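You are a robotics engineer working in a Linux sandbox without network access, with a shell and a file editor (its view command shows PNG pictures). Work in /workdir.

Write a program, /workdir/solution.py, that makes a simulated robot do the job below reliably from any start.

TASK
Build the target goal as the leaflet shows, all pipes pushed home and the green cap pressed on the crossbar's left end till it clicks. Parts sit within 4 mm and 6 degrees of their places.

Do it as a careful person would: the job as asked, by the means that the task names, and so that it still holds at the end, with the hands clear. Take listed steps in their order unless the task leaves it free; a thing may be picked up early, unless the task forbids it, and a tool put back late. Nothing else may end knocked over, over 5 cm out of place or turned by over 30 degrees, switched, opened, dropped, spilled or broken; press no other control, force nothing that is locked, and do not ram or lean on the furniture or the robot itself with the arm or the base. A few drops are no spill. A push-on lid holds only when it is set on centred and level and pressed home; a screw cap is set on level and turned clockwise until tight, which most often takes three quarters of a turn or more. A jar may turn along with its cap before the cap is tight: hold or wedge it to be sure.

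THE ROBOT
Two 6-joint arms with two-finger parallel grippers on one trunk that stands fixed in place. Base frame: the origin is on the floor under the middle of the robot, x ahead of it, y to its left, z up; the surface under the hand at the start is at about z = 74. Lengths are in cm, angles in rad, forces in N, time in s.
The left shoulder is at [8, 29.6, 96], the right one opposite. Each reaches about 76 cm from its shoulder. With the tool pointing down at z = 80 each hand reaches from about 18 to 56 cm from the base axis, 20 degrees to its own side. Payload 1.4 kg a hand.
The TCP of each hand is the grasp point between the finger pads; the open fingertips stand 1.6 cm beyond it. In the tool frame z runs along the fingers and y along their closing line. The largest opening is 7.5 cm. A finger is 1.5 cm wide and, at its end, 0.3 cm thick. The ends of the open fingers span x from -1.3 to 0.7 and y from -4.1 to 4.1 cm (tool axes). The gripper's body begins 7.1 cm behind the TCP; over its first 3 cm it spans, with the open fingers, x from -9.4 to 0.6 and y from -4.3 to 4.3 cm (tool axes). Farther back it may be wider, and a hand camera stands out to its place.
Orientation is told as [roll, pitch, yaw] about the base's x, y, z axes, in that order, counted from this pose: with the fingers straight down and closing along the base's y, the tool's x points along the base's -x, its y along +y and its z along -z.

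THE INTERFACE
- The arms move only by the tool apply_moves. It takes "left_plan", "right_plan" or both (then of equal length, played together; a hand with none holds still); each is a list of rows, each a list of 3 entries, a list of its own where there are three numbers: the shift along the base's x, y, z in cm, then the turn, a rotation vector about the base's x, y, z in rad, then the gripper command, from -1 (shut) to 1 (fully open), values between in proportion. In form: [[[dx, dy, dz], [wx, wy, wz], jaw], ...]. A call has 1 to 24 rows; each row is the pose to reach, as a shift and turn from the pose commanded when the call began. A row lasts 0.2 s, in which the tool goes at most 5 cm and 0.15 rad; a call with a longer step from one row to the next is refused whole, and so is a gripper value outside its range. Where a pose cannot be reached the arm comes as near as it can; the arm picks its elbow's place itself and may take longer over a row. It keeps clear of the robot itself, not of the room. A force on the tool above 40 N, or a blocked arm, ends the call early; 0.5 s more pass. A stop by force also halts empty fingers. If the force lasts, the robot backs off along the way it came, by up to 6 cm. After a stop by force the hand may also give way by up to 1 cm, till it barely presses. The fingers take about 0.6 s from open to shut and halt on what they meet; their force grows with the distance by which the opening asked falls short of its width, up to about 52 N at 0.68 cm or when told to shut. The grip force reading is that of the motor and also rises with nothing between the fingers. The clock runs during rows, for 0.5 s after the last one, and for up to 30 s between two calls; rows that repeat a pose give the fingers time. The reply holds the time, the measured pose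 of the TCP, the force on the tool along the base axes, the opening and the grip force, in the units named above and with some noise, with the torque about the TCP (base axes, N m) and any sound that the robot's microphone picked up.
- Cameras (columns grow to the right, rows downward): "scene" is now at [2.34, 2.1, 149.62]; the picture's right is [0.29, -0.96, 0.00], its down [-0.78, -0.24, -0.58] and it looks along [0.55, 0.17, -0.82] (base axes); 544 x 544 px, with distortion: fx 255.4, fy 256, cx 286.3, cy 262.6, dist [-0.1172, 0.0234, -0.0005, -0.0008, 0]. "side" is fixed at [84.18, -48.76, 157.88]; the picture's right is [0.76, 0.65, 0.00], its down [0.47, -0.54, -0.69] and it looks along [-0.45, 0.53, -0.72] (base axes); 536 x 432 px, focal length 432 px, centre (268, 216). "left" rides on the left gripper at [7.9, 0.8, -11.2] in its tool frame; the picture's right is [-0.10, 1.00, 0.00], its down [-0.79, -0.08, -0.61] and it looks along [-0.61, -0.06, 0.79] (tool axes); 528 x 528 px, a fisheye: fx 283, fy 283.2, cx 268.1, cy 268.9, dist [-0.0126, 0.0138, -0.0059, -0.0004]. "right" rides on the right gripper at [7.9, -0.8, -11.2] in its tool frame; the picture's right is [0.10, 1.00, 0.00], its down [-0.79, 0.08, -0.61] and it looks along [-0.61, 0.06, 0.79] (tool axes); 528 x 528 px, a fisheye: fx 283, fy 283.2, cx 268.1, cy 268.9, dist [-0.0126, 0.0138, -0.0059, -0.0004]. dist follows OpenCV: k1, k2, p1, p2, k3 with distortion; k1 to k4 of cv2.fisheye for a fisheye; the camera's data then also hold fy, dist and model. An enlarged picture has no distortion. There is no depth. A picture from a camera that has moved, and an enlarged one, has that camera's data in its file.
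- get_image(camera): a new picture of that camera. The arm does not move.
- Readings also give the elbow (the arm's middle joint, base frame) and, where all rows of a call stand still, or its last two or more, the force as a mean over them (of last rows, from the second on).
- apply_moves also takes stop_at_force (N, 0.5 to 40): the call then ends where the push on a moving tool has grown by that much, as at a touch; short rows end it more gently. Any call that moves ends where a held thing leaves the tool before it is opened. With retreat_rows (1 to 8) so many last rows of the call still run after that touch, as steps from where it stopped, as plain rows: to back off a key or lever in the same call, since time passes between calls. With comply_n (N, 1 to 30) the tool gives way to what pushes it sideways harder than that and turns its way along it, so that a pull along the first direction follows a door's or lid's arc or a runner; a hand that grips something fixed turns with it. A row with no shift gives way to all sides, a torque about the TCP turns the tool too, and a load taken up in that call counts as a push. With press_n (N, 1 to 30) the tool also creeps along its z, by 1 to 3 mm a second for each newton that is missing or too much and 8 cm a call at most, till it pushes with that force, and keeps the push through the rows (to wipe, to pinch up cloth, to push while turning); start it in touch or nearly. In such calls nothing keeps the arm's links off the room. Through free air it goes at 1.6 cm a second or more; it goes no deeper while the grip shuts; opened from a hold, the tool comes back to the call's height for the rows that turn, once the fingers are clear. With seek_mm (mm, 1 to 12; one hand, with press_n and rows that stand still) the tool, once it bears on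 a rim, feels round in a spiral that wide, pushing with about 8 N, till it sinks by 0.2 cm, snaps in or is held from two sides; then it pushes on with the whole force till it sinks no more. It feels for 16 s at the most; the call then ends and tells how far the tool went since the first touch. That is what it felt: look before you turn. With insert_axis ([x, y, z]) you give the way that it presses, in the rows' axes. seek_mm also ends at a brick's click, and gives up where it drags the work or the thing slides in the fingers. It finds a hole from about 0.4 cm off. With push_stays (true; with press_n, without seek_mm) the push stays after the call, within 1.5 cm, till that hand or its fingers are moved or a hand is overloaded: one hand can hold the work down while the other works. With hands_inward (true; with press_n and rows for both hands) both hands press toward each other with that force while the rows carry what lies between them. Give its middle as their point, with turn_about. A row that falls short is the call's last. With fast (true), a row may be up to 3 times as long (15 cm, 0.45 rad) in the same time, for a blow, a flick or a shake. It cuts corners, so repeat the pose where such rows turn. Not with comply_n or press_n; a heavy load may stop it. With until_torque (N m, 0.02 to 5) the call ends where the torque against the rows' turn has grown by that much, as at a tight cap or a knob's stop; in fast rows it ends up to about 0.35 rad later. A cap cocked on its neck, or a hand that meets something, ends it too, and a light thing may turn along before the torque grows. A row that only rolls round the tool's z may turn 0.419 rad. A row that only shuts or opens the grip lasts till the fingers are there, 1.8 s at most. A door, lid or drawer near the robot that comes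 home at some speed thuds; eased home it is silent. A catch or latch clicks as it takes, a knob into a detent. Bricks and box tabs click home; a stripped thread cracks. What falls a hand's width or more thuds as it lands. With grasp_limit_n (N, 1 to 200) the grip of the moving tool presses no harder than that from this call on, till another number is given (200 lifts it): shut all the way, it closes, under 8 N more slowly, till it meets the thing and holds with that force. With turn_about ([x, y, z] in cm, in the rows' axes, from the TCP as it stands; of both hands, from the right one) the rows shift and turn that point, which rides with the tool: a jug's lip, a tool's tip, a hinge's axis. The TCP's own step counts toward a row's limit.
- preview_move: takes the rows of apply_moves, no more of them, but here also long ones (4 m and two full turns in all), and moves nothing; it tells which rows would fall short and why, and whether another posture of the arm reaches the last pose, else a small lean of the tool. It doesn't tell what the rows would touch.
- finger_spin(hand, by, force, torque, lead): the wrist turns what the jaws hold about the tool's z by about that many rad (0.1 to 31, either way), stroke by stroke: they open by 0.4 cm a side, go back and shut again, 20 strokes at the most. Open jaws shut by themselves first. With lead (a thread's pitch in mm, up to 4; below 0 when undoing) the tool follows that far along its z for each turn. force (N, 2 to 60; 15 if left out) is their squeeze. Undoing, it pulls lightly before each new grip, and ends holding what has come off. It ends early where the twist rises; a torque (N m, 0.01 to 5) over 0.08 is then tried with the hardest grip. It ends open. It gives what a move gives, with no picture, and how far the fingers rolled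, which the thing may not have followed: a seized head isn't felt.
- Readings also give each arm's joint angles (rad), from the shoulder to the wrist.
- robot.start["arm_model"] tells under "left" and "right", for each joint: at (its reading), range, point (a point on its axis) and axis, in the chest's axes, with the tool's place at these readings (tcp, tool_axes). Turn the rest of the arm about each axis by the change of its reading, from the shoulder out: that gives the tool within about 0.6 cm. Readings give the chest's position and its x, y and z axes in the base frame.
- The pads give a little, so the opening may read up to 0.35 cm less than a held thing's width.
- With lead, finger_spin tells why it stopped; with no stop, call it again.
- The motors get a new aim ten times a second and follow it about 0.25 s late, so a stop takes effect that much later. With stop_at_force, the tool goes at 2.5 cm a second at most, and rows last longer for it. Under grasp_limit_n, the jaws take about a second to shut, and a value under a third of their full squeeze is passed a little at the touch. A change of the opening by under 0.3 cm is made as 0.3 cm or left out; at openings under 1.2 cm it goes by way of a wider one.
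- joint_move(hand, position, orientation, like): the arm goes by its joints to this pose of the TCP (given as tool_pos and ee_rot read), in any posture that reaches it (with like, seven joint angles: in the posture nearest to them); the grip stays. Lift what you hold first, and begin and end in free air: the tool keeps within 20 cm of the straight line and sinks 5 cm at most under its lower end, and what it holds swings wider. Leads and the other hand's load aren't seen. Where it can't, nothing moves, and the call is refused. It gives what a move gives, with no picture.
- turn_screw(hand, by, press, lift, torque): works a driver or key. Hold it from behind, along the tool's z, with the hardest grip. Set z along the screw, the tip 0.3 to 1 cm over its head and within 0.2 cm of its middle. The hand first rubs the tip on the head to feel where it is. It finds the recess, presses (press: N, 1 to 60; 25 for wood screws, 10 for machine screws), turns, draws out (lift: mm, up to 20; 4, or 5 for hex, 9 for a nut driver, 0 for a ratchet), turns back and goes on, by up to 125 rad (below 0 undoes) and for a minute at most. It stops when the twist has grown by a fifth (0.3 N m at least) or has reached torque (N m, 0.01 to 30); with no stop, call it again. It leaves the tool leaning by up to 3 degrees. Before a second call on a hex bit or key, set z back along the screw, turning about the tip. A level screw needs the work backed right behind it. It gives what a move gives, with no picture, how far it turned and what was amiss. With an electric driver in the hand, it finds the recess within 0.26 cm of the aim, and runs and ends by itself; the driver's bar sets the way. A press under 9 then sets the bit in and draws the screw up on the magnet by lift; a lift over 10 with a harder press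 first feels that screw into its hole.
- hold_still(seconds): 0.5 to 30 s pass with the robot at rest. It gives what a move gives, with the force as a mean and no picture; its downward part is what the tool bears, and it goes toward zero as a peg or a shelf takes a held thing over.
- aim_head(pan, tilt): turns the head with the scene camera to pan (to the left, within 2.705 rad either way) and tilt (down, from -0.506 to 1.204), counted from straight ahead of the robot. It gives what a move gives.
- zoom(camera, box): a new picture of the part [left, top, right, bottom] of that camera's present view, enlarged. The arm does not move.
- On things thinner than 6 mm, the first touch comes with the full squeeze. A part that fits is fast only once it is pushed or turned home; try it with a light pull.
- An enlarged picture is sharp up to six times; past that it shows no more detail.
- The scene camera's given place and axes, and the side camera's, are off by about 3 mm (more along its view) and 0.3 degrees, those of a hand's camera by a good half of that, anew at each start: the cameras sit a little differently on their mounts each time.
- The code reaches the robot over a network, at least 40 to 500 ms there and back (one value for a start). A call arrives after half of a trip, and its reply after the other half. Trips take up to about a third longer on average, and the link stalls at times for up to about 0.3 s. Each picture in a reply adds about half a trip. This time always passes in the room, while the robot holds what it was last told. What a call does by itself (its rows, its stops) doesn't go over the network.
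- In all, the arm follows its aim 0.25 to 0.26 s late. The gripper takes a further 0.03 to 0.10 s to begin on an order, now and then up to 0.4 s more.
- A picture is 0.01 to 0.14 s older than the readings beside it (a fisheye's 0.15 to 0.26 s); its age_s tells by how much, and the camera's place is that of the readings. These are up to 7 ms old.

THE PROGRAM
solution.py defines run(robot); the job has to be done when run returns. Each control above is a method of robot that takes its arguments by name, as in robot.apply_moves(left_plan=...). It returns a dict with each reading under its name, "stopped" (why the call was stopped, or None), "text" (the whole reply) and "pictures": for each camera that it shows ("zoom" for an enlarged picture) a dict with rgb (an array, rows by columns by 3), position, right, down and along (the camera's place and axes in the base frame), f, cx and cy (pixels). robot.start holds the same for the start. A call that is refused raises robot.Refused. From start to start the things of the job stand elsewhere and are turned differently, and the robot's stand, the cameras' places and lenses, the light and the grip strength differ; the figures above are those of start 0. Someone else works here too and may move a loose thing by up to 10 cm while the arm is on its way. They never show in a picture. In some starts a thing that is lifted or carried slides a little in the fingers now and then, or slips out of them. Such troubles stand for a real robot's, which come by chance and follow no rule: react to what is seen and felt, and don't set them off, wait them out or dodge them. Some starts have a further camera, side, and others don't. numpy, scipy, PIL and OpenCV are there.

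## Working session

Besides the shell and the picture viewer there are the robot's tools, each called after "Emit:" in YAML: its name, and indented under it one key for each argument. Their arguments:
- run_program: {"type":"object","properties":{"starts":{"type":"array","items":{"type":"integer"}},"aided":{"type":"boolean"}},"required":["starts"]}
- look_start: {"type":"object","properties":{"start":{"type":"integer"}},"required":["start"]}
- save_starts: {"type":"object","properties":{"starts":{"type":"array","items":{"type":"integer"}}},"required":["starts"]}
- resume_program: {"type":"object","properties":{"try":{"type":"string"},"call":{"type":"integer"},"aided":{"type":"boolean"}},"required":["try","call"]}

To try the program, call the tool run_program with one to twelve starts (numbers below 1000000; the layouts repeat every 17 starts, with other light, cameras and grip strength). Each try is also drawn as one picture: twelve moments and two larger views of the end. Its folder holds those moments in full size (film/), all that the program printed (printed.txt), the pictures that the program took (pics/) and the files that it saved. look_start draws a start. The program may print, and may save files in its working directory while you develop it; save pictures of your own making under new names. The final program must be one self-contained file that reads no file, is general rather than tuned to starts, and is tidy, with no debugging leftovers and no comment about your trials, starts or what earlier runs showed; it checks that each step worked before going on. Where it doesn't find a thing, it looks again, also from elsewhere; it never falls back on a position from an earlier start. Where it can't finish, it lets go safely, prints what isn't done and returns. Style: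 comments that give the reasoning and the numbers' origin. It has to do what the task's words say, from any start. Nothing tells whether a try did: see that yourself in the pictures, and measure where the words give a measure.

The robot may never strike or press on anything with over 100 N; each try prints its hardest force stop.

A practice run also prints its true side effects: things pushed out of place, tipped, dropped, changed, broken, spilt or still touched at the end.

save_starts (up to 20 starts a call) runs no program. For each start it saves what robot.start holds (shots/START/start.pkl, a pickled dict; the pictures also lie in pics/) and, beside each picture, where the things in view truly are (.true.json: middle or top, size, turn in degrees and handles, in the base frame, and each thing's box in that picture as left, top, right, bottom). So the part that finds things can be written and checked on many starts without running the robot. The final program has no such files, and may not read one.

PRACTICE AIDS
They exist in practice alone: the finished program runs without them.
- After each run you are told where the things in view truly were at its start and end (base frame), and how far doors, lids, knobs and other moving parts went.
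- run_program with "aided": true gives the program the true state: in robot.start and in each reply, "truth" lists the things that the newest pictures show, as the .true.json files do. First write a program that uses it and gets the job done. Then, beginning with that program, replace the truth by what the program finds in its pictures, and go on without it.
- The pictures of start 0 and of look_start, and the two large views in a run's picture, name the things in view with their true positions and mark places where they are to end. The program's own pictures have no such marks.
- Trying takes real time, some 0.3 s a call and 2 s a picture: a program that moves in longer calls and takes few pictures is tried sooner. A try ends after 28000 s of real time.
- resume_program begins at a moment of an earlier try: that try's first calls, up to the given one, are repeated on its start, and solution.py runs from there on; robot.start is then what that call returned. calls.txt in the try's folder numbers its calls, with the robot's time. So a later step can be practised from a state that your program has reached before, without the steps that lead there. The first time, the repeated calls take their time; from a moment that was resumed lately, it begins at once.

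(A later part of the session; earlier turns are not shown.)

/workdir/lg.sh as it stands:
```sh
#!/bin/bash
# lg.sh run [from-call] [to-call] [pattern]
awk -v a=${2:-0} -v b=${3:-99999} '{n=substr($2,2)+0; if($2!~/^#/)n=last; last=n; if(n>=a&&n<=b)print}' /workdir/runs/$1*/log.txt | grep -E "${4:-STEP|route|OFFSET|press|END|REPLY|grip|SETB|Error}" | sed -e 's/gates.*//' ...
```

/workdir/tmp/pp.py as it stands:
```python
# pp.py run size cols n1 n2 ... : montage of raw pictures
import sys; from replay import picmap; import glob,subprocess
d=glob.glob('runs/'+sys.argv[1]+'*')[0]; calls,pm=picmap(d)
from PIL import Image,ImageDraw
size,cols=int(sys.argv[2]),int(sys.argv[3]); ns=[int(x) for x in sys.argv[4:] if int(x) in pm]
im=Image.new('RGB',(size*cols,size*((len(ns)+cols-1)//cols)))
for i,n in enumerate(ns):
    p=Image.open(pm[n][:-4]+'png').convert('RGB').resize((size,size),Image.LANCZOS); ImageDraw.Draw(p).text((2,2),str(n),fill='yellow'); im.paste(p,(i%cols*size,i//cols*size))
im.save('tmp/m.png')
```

```bash
cd /workdir && W=200 ./lg.sh 026_start78 829 1400 "STEP|route|SETB|LOST|grip|search|REPLY" | head -80; echo; W=200 ./lg.sh 025_start84 700 1400 "STEP|route|SETB|LOST|grip|search|REPLY" | grep -A40 "STEP 15" | head -40
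```

```text
#830 STEP 15 green cap
#831 route green cap [ 60.34 -26.66 75.36] pick right at[-0.5 0. 1.8] z[ 0.5 0. -0.9] x[-0.9 0. -0.5] w2.8 1.3s
#841 grip right (0, 200) 2.76 54.0
#843 route green cap [ 60.45 -26.69 79.72] put 1.0s
#849 grip right (4.56,) 4.56 0.1
#850 route green cap [31.7 -6.22 75.03] pick left at[-0.6 0. 2. ] z[ 0.6 0. -0.8] x[-0.8 0. -0.6] w2.8 1.6s
#858 grip left (0, 200) 2.73 54.2
#860 route green cap [32.05 -5.99 79.42] fit 0.8s
#862 REPLY ['heard: thud', 'stopped in row 5 (left hand): the held thing left the tool; the commanded pose is now the measured one'] stopped in row 5 (left hand): the held thing left the tool; the com
#862 SETBACK stopped in row 5 (left hand): the held thing left the tool; the commanded pose is now the measured one
#864 grip left (0, 200) 0.0 39.4
#864 LOST green cap [ 29.69 4.19 105.01]
#865 grip left (1.8,) 1.8 0.0
#872 search green cap True [ 28.96 -14.73 74.74] z [ 0. -0. 1.] [0.77 0.67 0.75 0.77 0.61 0.67 0.55 0.57 0. 0. 0. 0. 0. 0. 0. 0.75] 1s
#872 route green cap [ 28.96 -14.73 74.74] pick left at[-0.7 0. 2.2] z[ 0.6 0. -0.8] x[-0.8 0. -0.6] w2.8 1.3s
#880 grip left (0, 200) 2.73 53.9
#882 route green cap [ 29.14 -14.53 79.34] fit 0.8s
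#894 grip right (0, 200) 2.75 53.9
#952 SETBACK the green cap does not go in
#953 grip left (0, 200) 2.71 53.9
#954 grip right (0, 200) 2.73 54.4
#958 grip right (4.53,) 4.53 0.0
#960 route green cap [42.14 13.87 95.11] pass at[0.7 0. 1.6] z[-1. 0. -0.3] x[-0.3 0. 1. ] w2.8 2.1s
#963 REPLY ['heard: thud', 'stopped in row 24 (left hand): the held thing left the tool; the commanded pose is now the measured one'] stopped in row 24 (left hand): the held thing left the tool; the c
#963 SETBACK stopped in row 24 (left hand): the held thing left the tool; the commanded pose is now the measured one
#964 REPLY ['heard: thud'] None
#965 grip left (0, 200) 0.0 41.6
#965 LOST green cap [28.96 -3.36 95.49]
#966 grip left (1.8,) 1.8 0.0
#973 search green cap False [28.96 -3.36 95.49] z [-0.39 -0.82 -0.43] [0. 0.36 0.37 0. 0. 0. 0. 0. 0. 0. 0. 0. 0. 0. 0. ] 1s
#973 search green cap False [28.96 -3.36 95.49] z [-0.39 -0.82 -0.43] [0. 0. 0. 0.36 0. 0. 0. 0. 0. 0. 0. 0. 0. 0. 0. ] 1s
#977 search green cap False [28.96 -3.36 95.49] z [-0.39 -0.82 -0.43] [0 0 0 0 0 0] 0s
#977 search green cap False [28.96 -3.36 95.49] z [-0.39 -0.82 -0.43] [0. 0.16 0. 0. 0. ] 0s
#982 search green cap False [28.96 -3.36 95.49] z [-0.39 -0.82 -0.43] [0 0 0 0 0 0 0 0] 1s
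#982 search green cap False [28.96 -3.36 95.49] z [-0.39 -0.82 -0.43] [0 0 0 0 0 0 0 0] 1s
#987 search green cap False [28.96 -3.36 95.49] z [-0.39 -0.82 -0.43] [0 0 0 0 0 0 0 0 0 0 0] 1s
#987 search green cap False [28.96 -3.36 95.49] z [-0.39 -0.82 -0.43] [0 0 0 0 0 0 0 0 0 0 0] 1s
#991 search green cap False [28.96 -3.36 95.49] z [-0.39 -0.82 -0.43] [0 0 0 0] 0s
#991 search green cap False [28.96 -3.36 95.49] z [-0.39 -0.82 -0.43] [0 0 0 0] 0s
#997 search green cap False [28.96 -3.36 95.49] z [-0.39 -0.82 -0.43] [0 0 0 0 0 0 0 0 0] 1s
#997 search green cap False [28.96 -3.36 95.49] z [-0.39 -0.82 -0.43] [0 0 0 0 0 0 0 0 0] 1s
#1001 search green cap False [28.96 -3.36 95.49] z [-0.39 -0.82 -0.43] [0 0 0 0 0 0 0 0 0 0 0] 1s
#1001 search green cap False [28.96 -3.36 95.49] z [-0.39 -0.82 -0.43] [0 0 0 0 0 0 0 0 0 0 0] 1s
#1006 search green cap False [28.96 -3.36 95.49] z [-0.39 -0.82 -0.43] [0 0 0 0 0 0 0 0 0 0] 1s
#1006 search green cap False [28.96 -3.36 95.49] z [-0.39 -0.82 -0.43] [0. 0. 0. 0. 0. 0. 0. 0.21 0. 0. 0. ] 1s
#1012 search green cap False [28.96 -3.36 95.49] z [-0.39 -0.82 -0.43] [0 0] 0s
#1012 search green cap False [28.96 -3.36 95.49] z [-0.39 -0.82 -0.43] [0 0] 0s
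#1018 search green cap False [28.96 -3.36 95.49] z [-0.39 -0.82 -0.43] [0 0] 0s
#1018 search green cap False [28.96 -3.36 95.49] z [-0.39 -0.82 -0.43] [0 0] 0s
#1024 search green cap False [28.96 -3.36 95.49] z [-0.39 -0.82 -0.43] [0 0] 0s
#1024 search green cap False [28.96 -3.36 95.49] z [-0.39 -0.82 -0.43] [0 0] 0s
#1030 search green cap False [28.96 -3.36 95.49] z [-0.39 -0.82 -0.43] [0.28 0. 0. 0. 0. 0. 0. 0. 0. 0. 0. ] 1s
#1030 search green cap False [28.96 -3.36 95.49] z [-0.39 -0.82 -0.43] [0.28 0. 0.27 0. 0. 0. 0. 0. 0. 0. 0. ] 1s
#1035 search green cap False [28.96 -3.36 95.49] z [-0.39 -0.82 -0.43] [0 0] 0s
#1035 search green cap False [28.96 -3.36 95.49] z [-0.39 -0.82 -0.43] [0 0] 0s
#1035 SETBACK the green cap is nowhere to be seen
#1040 search green cap False [28.96 -3.36 95.49] z [-0.39 -0.82 -0.43] [0. 0. 0.33 0. 0.34 0. 0. 0. 0. 0. 0. 0. 0. 0. 0. ] 1s
#1040 search green cap False [28.96 -3.36 95.49] z [-0.39 -0.82 -0.43] [0.37 0.35 0. 0. 0.37 0. 0. 0. 0. 0. 0. 0. 0. 0. 0. ] 1s
#1044 search green cap False [28.96 -3.36 95.49] z [-0.39 -0.82 -0.43] [0.16 0. 0. 0. 0. 0. ] 0s
#1044 search green cap False [28.96 -3.36 95.49] z [-0.39 -0.82 -0.43] [0.17 0. 0. 0. 0. 0. ] 0s
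#1050 search green cap False [28.96 -3.36 95.49] z [-0.39 -0.82 -0.43] [0 0] 0s
#1050 search green cap False [28.96 -3.36 95.49] z [-0.39 -0.82 -0.43] [0 0] 0s
#1056 search green cap False [28.96 -3.36 95.49] z [-0.39 -0.82 -0.43] [0 0 0 0 0 0 0] 0s
#1056 search green cap False [28.96 -3.36 95.49] z [-0.39 -0.82 -0.43] [0. 0.25 0. 0. 0. 0. 0. 0. ] 1s
#1060 search green cap False [28.96 -3.36 95.49] z [-0.39 -0.82 -0.43] [0 0] 0s
#1060 search green cap False [28.96 -3.36 95.49] z [-0.39 -0.82 -0.43] [0 0] 0s
#1066 search green cap False [28.96 -3.36 95.49] z [-0.39 -0.82 -0.43] [0 0 0 0 0 0 0 0 0 0] 1s
#1066 search green cap False [28.96 -3.36 95.49] z [-0.39 -0.82 -0.43] [0 0 0 0 0 0 0 0 0 0] 1s
#1069 search green cap False [28.96 -3.36 95.49] z [-0.39 -0.82 -0.43] [0 0] 0s
#1069 search green cap False [28.96 -3.36 95.49] z [-0.39 -0.82 -0.43] [0 0] 0s
#1075 search green cap False [28.96 -3.36 95.49] z [-0.39 -0.82 -0.43] [0 0 0 0 0 0 0 0 0 0 0] 1s
#1075 search green cap False [28.96 -3.36 95.49] z [-0.39 -0.82 -0.43] [0 0 0 0 0 0 0 0 0 0] 1s
#1081 search green cap False [28.96 -3.36 95.49] z [-0.39 -0.82 -0.43] [0 0 0 0 0 0 0 0] 1s
#1081 search green cap False [28.96 -3.36 95.49] z [-0.39 -0.82 -0.43] [0 0 0 0 0 0 0 0] 1s
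#1087 search green cap False [28.96 -3.36 95.49] z [-0.39 -0.82 -0.43] [0 0] 0s
#1087 search green cap False [28.96 -3.36 95.49] z [-0.39 -0.82 -0.43] [0 0] 0s
#1093 search green cap False [28.96 -3.36 95.49] z [-0.39 -0.82 -0.43] [0 0] 0s
#1093 search green cap False [28.96 -3.36 95.49] z [-0.39 -0.82 -0.43] [0 0] 0s
#1099 search green cap False [28.96 -3.36 95.49] z [-0.39 -0.82 -0.43] [0. 0.25 0. 0. 0. 0. 0. 0. ] 1s
#1099 search green cap False [28.96 -3.36 95.49] z [-0.39 -0.82 -0.43] [0. 0. 0. 0.29 0. 0. 0. 0. ] 1s

#940 STEP 15 green cap
#941 route green cap [ 63.16 -27.78 75.39] pick right at[-0.5 0. 1.8] z[ 0.5 0. -0.9] x[-0.9 0. -0.5] w2.8 0.9s
#952 grip right (0, 200) 2.73 55.2
#954 route green cap [ 62.84 -27.77 79.75] put 0.6s
#960 grip right (4.53,) 4.53 0.0
#961 route green cap [40.57 -4.97 74.94] pick left at[-0.9 0. 2.3] z[ 0.6 0. -0.8] x[-0.8 0. -0.6] w2.8 1.9s
#971 grip left (0, 200) 2.73 54.8
#973 route green cap [40.61 -4.92 79.29] fit 0.6s
#974 REPLY ['heard: thud', 'stopped in row 18 (left hand): the held thing left the tool; the commanded pose is now the measured one'] stopped in row 18 (left hand): the held thing left the tool; the c
#974 SETBACK stopped in row 18 (left hand): the held thing left the tool; the commanded pose is now the measured one
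#976 grip left (0, 200) 0.0 39.9
#976 LOST green cap [42.35 -3.35 95.18]
#977 grip left (1.8,) 1.8 0.0
#984 search green cap False [42.35 -3.35 95.18] z [0.08 0.17 0.98] [0. 0. 0. 0. 0. 0. 0. 0. 0. 0. 0.17 0.15 0. 0. 0. ] 1s
#984 search green cap False [42.35 -3.35 95.18] z [0.08 0.17 0.98] [0. 0. 0. 0.14 0. 0. 0. 0. 0. 0. 0.16 0. 0. 0. 0. ] 1s
#988 search green cap False [42.35 -3.35 95.18] z [0.08 0.17 0.98] [0 0] 0s
#988 search green cap False [42.35 -3.35 95.18] z [0.08 0.17 0.98] [0 0] 0s
#992 search green cap False [42.35 -3.35 95.18] z [0.08 0.17 0.98] [0 0 0 0 0 0 0 0 0 0] 1s
#992 search green cap False [42.35 -3.35 95.18] z [0.08 0.17 0.98] [0 0 0 0 0 0 0 0 0 0] 1s
#998 search green cap False [42.35 -3.35 95.18] z [0.08 0.17 0.98] [0.28 0. 0. 0. 0. 0. 0. ] 1s
#998 search green cap False [42.35 -3.35 95.18] z [0.08 0.17 0.98] [0.32 0. 0. 0. 0. 0. 0. ] 0s
#1001 search green cap False [42.35 -3.35 95.18] z [0.08 0.17 0.98] [0 0] 0s
#1001 search green cap False [42.35 -3.35 95.18] z [0.08 0.17 0.98] [0 0] 0s
#1007 search green cap False [42.35 -3.35 95.18] z [0.08 0.17 0.98] [0. 0. 0. 0. 0. 0. 0.19 0. 0. 0. 0. ] 1s
#1007 search green cap False [42.35 -3.35 95.18] z [0.08 0.17 0.98] [0 0 0 0 0 0 0 0 0 0 0] 1s
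#1011 search green cap False [42.35 -3.35 95.18] z [0.08 0.17 0.98] [0 0] 0s
#1011 search green cap False [42.35 -3.35 95.18] z [0.08 0.17 0.98] [0 0] 0s
#1016 search green cap False [42.35 -3.35 95.18] z [0.08 0.17 0.98] [0 0 0 0 0 0 0 0 0 0 0] 1s
#1016 search green cap False [42.35 -3.35 95.18] z [0.08 0.17 0.98] [0 0 0 0 0 0 0 0 0 0 0] 0s
#1020 search green cap False [42.35 -3.35 95.18] z [0.08 0.17 0.98] [0 0] 0s
#1020 search green cap False [42.35 -3.35 95.18] z [0.08 0.17 0.98] [0 0] 0s
#1026 search green cap False [42.35 -3.35 95.18] z [0.08 0.17 0.98] [0 0 0 0 0 0 0 0 0 0 0] 1s
#1026 search green cap False [42.35 -3.35 95.18] z [0.08 0.17 0.98] [0 0 0 0 0 0 0 0 0 0 0] 1s
#1030 search green cap False [42.35 -3.35 95.18] z [0.08 0.17 0.98] [0 0] 0s
#1030 search green cap False [42.35 -3.35 95.18] z [0.08 0.17 0.98] [0 0] 0s
#1036 search green cap False [42.35 -3.35 95.18] z [0.08 0.17 0.98] [0 0] 0s
#1036 search green cap False [42.35 -3.35 95.18] z [0.08 0.17 0.98] [0 0] 0s
#1039 search green cap False [42.35 -3.35 95.18] z [0.08 0.17 0.98] [0 0] 0s
#1039 search green cap False [42.35 -3.35 95.18] z [0.08 0.17 0.98] [0 0] 0s
#1039 SETBACK the green cap is nowhere to be seen
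```

```bash
cd /workdir && for d in runs/02[3-6]*; do echo "== $d $(grep -m1 'TRUE frame' $d/log.txt | cut -c12-60)"; awk '/STEP 15/{f=1} f' $d/log.txt | grep -E "route|SETB|grip (left|right) \(0" | sed -e 's/  */ /g' -e 's/^ *[0-9]* #/#/' -e 's/route green cap//' | cut -c1-110 | head -7; done
```

```text
== runs/023_start49 UE frame [44.  -4.6 76.9] -102.0 0 believed [43.1
#818  [ 56.24 -32.53 74.82] pick right at[0. 0. 2.] z[-0.3 0. -1. ] x[-1. 0. 0.3] w2.8 0.9s
#832 grip right (0, 200) 2.73 51.5
#834  [ 56.47 -32.57 78.92] put 0.6s
#841  [29.15 -4.86 74.96] pick left at[-0.5 0. 1.8] z[ 0.5 0. -0.9] x[-0.9 0. -0.5] w2.8 1.0s
#852 grip left (0, 200) 2.73 52.3
#854  [29.31 -4.68 79.45] fit 0.6s
#863 grip right (0, 200) 2.75 52.4
== runs/023_start50 UE frame [54.8 -5.1 76.9] -89.0 0 believed [54.59
== runs/023_start51 UE frame [54.4 10.5 76.9] -85.0 0 believed [54.07
#849  [ 56.6 -11.45 75.38] pick right at[-0.5 0. 1.8] z[ 0.5 0. -0.9] x[-0.9 0. -0.5] w2.8 1.0s
#858 grip right (0, 200) 2.7 51.8
#860  [ 56.53 -11.52 79.4 ] pass at[0.8 0. 1.5] z[-1. 0. -0.] x[-0. 0. 1.] w2.8 0.6s
#868 grip left (0, 200) 2.77 51.8
#873  [35.24 7.05 92.98] fit 0.4s
#884 grip right (0, 200) 2.74 51.6
#938 SETBACK no hand can hold the tee
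== runs/023_start52 UE frame [45.8 -0.7 76.9] -83.0 0 believed [46.25
#808  [ 63.1 -26.97 74.77] pick right at[-0.5 0. 1.8] z[ 0.5 0. -0.9] x[-0.9 0. -0.5] w2.8 0.7s
#817 grip right (0, 200) 2.74 50.1
#819  [ 63.17 -26.93 79.06] put 0.5s
#826  [32.31 -1.07 75.09] pick left at[-0.9 0. 2.3] z[ 0.6 0. -0.8] x[-0.8 0. -0.6] w2.8 1.0s
#836 grip left (0, 200) 2.74 50.2
#838  [32.56 -0.96 79.26] fit 0.5s
#848 grip right (0, 200) 2.74 49.8
== runs/024_start53 UE frame [38.  -0.7 76.9] -99.0 0 believed [38.14
== runs/024_start57 UE frame [46.9 -5.8 76.9] -92.0 0 believed [46.74
#832  [ 60.69 -30.31 74.77] pick right at[-0.5 0. 1.8] z[ 0.5 0. -0.9] x[-0.9 0. -0.5] w2.8 0.7s
#841 grip right (0, 200) 2.77 50.3
#843  [ 60.78 -30.24 79. ] put 0.5s
#850  [32.94 -5.95 75.1 ] pick left at[-0.9 0. 2.3] z[ 0.6 0. -0.8] x[-0.8 0. -0.6] w2.8 0.9s
#860 grip left (0, 200) 2.73 50.4
#862  [32.93 -5.88 79.27] fit 0.5s
#873 grip right (0, 200) 2.77 50.3
== runs/024_start59 UE frame [44.8 -5.4 76.9] -95.0 0 believed [44.12
#804  [ 67.24 -30.88 74.79] pick right at[-0.9 0. 2.3] z[ 0.6 0. -0.8] x[-0.8 0. -0.6] w2.8 0.8s
#815 grip right (0, 200) 2.71 57.2
#817  [ 67.37 -30.78 79.32] put 0.6s
#823  [30.29 -5.45 75.17] pick left at[-0.5 0. 1.8] z[ 0.5 0. -0.9] x[-0.9 0. -0.5] w2.8 1.0s
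#828 SETBACK the green cap is not where it was
#834  [30.64 3.09 75.16] pick left at[-1. 0. 2.3] z[ 0.7 0. -0.7] x[-0.7 0. -0.7] w2.8 1.1s
#841 grip left (0, 200) 2.75 57.0
== runs/024_start67 UE frame [54.8 -5.1 76.9] -89.0 0 believed [54.74
== runs/025_start61 UE frame [46.  -6.  76.9] -96.0 0 believed [45.89
#849  [ 60.42 -26.84 75.32] pick right at[-0.5 0. 1.8] z[ 0.5 0. -0.9] x[-0.9 0. -0.5] w2.8 1.0s
#857 grip right (0, 200) 2.75 54.0
#859  [ 60.39 -26.9 79.36] put 0.7s
#866  [31.71 -6.4 74.87] pick left at[-0.9 0. 2.3] z[ 0.6 0. -0.8] x[-0.8 0. -0.6] w2.8 1.1s
#871 SETBACK the green cap is not where it was
#877  [27.47 -1.56 75.14] pick left at[-1. 0. 2.3] z[ 0.7 0. -0.7] x[-0.7 0. -0.7] w2.8 1.0s
#885 grip left (0, 200) 2.72 54.0
== runs/025_start62 UE frame [44.1 -4.6 76.9] -94.0 0 believed [43.62
#853  [ 52.68 -28.26 75.36] pick right at[0. 0. 2.] z[-0.3 0. -1. ] x[-1. 0. 0.3] w2.8 1.2s
#863 grip right (0, 200) 2.74 50.8
#865  [ 52.75 -28.26 79.74] put 0.7s
#872  [29.4 -5.06 75.08] pick left at[-0.5 0. 1.8] z[ 0.5 0. -0.9] x[-0.9 0. -0.5] w2.8 1.1s
#883 grip left (0, 200) 2.76 51.1
#885  [29.2 -5.12 79.34] fit 0.7s
#896 grip right (0, 200) 2.74 51.7
== runs/025_start64 UE frame [40.5 -4.7 76.9] -103.0 0 believed [40.3
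#804  [ 50.38 -27.02 75.36] pick right at[0. 0. 2.] z[-0.3 0. -1. ] x[-1. 0. 0.3] w2.8 1.4s
#815 grip right (0, 200) 2.73 50.2
#817  [ 50.53 -27. 79.78] put 0.7s
#824  [26.3 -5.32 75.09] pick left at[-0.5 0. 1.8] z[ 0.5 0. -0.9] x[-0.9 0. -0.5] w2.8 1.2s
#835 grip left (0, 200) 2.73 49.8
#837  [26.7 -5.29 79.44] fit 0.6s
#848 grip right (0, 200) 2.73 50.2
== runs/025_start65 UE frame [46.5  4.9 76.9] -99.0 0 believed [46.53
#965  [ 67.23 -19.97 74.8 ] pick right at[-1. 0. 2.3] z[ 0.7 0. -0.7] x[-0.7 0. -0.7] w2.8 1.0s
#976 grip right (0, 200) 2.68 57.1
#978  [ 67.33 -19.61 79.01] pass at[0.7 0. 1.6] z[-1. 0. -0.3] x[-0.3 0. 1. ] w2.8 0.7s
#987 grip left (0, 200) 2.72 57.1
#993  [31.84 -0.64 96.28] fit 0.5s
#1003 grip right (0, 200) 2.74 56.6
#1024 SETBACK the green cap cannot be made out at its place
== runs/025_start70 UE frame [38.  -0.7 76.9] -99.0 0 believed [38.04
#858  [ 53.41 -26.59 75.38] pick right at[-0.9 0. 2.3] z[ 0.6 0. -0.8] x[-0.8 0. -0.6] w2.8 1.6s
#868 grip right (0, 200) 2.73 53.9
#870  [ 53.4 -26.7 80.03] pass at[0.2 0. 0.1] z[0. 0. 1.] x[ 1. 0. -0.] w2.8 3.1s
#880 grip left (0, 200) 2.7 54.5
#885  [ 27.19 -6.01 104.22] pass at[-0.7 0. 1.6] z[ 0.7 0. -0.7] x[-0.7 0. -0.7] w2.8 2.3s
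#892 grip right (0, 200) 2.73 53.3
#897  [ 41.16 1.92 103.78] pass at[0.8 0. 1.5] z[-1. 0. -0.] x[-0. 0. 1.] w2.8 0.9s
== runs/025_start84 UE frame [54.8 -5.1 76.9] -89.0 0 believed [54.47
#941  [ 63.16 -27.78 75.39] pick right at[-0.5 0. 1.8] z[ 0.5 0. -0.9] x[-0.9 0. -0.5] w2.8 0.9s
#952 grip right (0, 200) 2.73 55.2
#954  [ 62.84 -27.77 79.75] put 0.6s
#961  [40.57 -4.97 74.94] pick left at[-0.9 0. 2.3] z[ 0.6 0. -0.8] x[-0.8 0. -0.6] w2.8 1.9s
#971 grip left (0, 200) 2.73 54.8
#973  [40.61 -4.92 79.29] fit 0.6s
#974 SETBACK stopped in row 18 (left hand): the held thing left the tool; the commanded pose is now the measur
== runs/026_start68 UE frame [54.4 10.5 76.9] -85.0 0 believed [54.  
#859  [ 56.41 -11.6 75.39] pick right at[-0.5 0. 1.8] z[ 0.5 0. -0.9] x[-0.9 0. -0.5] w2.8 1.6s
#866 grip right (0, 200) 2.74 51.7
#868  [ 56.3 -11.6 79.58] pass at[0.8 0. 1.5] z[-1. 0. -0.] x[-0. 0. 1.] w2.8 0.9s
#878 grip left (0, 200) 3.15 51.9
#883  [34.4 7.5 93.08] fit 0.8s
#891 grip right (0, 200) 2.74 52.0
#953 grip right (0, 200) 2.77 51.9
== runs/026_start75 UE frame [58.7 -6.1 76.9] -90.0 0 believed [58.25
#1012  [ 76.3 -33.84 74.8 ] pick right at[-1.1 0. 2.1] z[ 0.8 0. -0.6] x[-0.6 0. -0.8] w2.8 0.8s
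#1027 grip right (0, 200) 2.36 54.5
#1029  [ 75.85 -34.07 78.82] pass at[0.8 0. 1.5] z[-1. 0. -0.] x[-0. 0. 1.] w2.8 0.8s
#1044 SETBACK something keeps the fingers from the green cap
#1045 grip right (0, 200) 2.36 53.7
#1046  [39.17 -0.4 82.9 ] pass at[-0.8 0. 2.1] z[ 0.7 0. -0.7] x[-0.7 0. -0.7] w2.8 1.0s
#1062 SETBACK something keeps the fingers from the green cap
== runs/026_start76 UE frame [44.8 -5.4 76.9] -95.0 0 believed [43.98
#880  [ 66.58 -31.59 74.82] pick right at[-0.6 0. 2. ] z[ 0.6 0. -0.8] x[-0.8 0. -0.6] w2.8 1.3s
#892 grip right (0, 200) 2.77 56.9
#894  [ 66.5 -31.56 79.2 ] put 1.0s
#901  [29.83 -6.3 75.22] pick left at[-0.5 0. 1.8] z[ 0.5 0. -0.9] x[-0.9 0. -0.5] w2.8 1.8s
#911 grip left (0, 200) 2.74 57.0
#913  [30.07 -6.17 79.6 ] fit 0.9s
#923 grip right (0, 200) 2.74 57.2
== runs/026_start78 UE frame [46.  -6.  76.9] -96.0 0 believed [45.95
#831  [ 60.34 -26.66 75.36] pick right at[-0.5 0. 1.8] z[ 0.5 0. -0.9] x[-0.9 0. -0.5] w2.8 1.3s
#841 grip right (0, 200) 2.76 54.0
#843  [ 60.45 -26.69 79.72] put 1.0s
#850  [31.7 -6.22 75.03] pick left at[-0.6 0. 2. ] z[ 0.6 0. -0.8] x[-0.8 0. -0.6] w2.8 1.6s
#858 grip left (0, 200) 2.73 54.2
#860  [32.05 -5.99 79.42] fit 0.8s
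#862 SETBACK stopped in row 5 (left hand): the held thing left the tool; the commanded pose is now the measure
== runs/026_start82 UE frame [46.5  4.9 76.9] -99.0 0 believed [46.57
#880  [ 67.33 -19.88 74.8 ] pick right at[-0.6 0. 2. ] z[ 0.6 0. -0.8] x[-0.8 0. -0.6] w2.8 1.3s
#887 grip right (0, 200) 2.74 57.6
#889  [ 67.38 -19.89 78.96] put 1.0s
#895  [32.59 5.27 75.1 ] pick left at[-0.5 0. 1.8] z[ 0.5 0. -0.9] x[-0.9 0. -0.5] w2.8 2.0s
#910 grip left (0, 200) 2.76 57.2
#912  [32.79 5.27 79.53] fit 0.8s
#925 grip right (0, 200) 2.74 57.1
== runs/026_start84 UE frame [54.8 -5.1 76.9] -89.0 0 believed [54.45
#943  [ 63.07 -28.03 75.39] pick right at[-0.5 0. 1.8] z[ 0.5 0. -0.9] x[-0.9 0. -0.5] w2.8 1.0s
#952 grip right (0, 200) 2.75 55.0
#954  [ 63.23 -28.1 80.12] put 0.8s
#961  [40.54 -5.38 74.97] pick left at[-0.6 0. 2. ] z[ 0.6 0. -0.8] x[-0.8 0. -0.6] w2.8 1.4s
#971 grip left (0, 200) 2.75 54.9
#973  [40.87 -5.44 79.37] fit 0.7s
#982 grip right (0, 200) 2.75 54.8
```

```bash
cd /workdir && python3 - 026_start78 400 4 831 870 871 872 857 877 879 882 971 972 973 977 < tmp/pp.py
```

```text
(no output)
```

View /workdir/tmp/m.png

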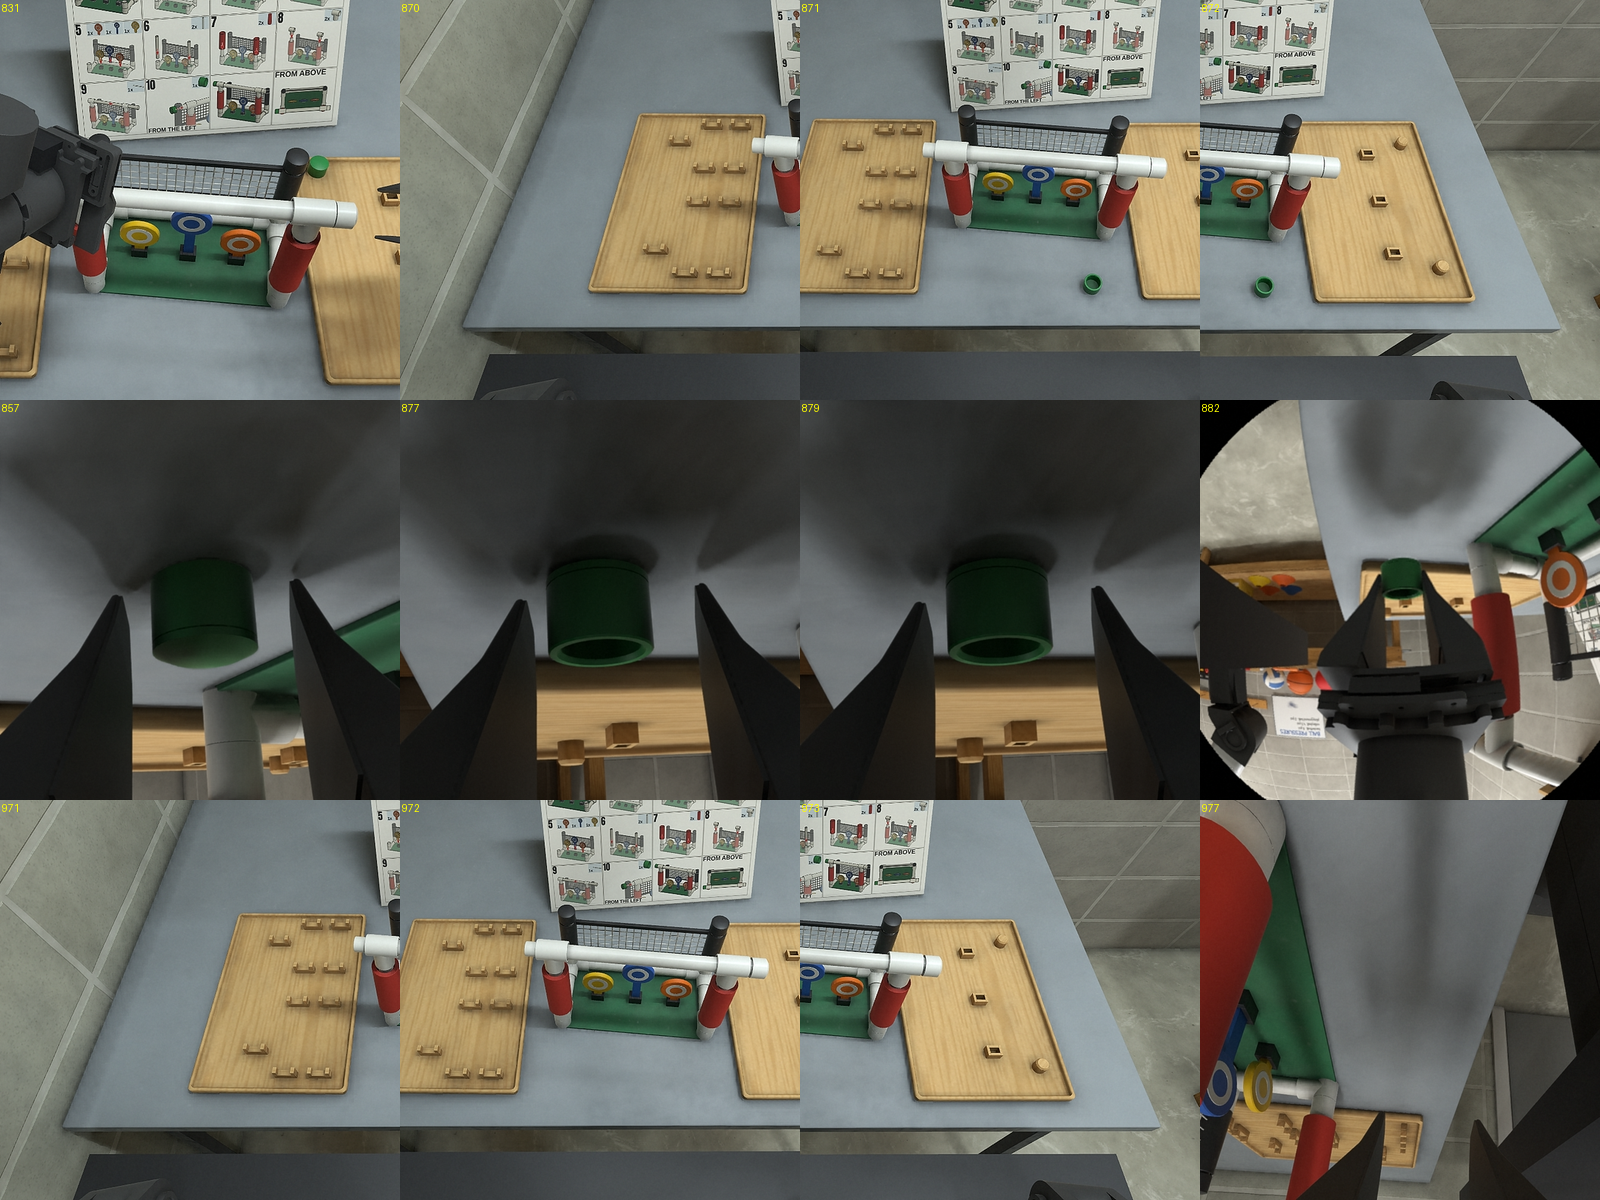

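```bash
cd /workdir && python3 - 025_start84 530 3 983 988 992 998 1001 1007 < tmp/pp.py
```

```text
(no output)
```

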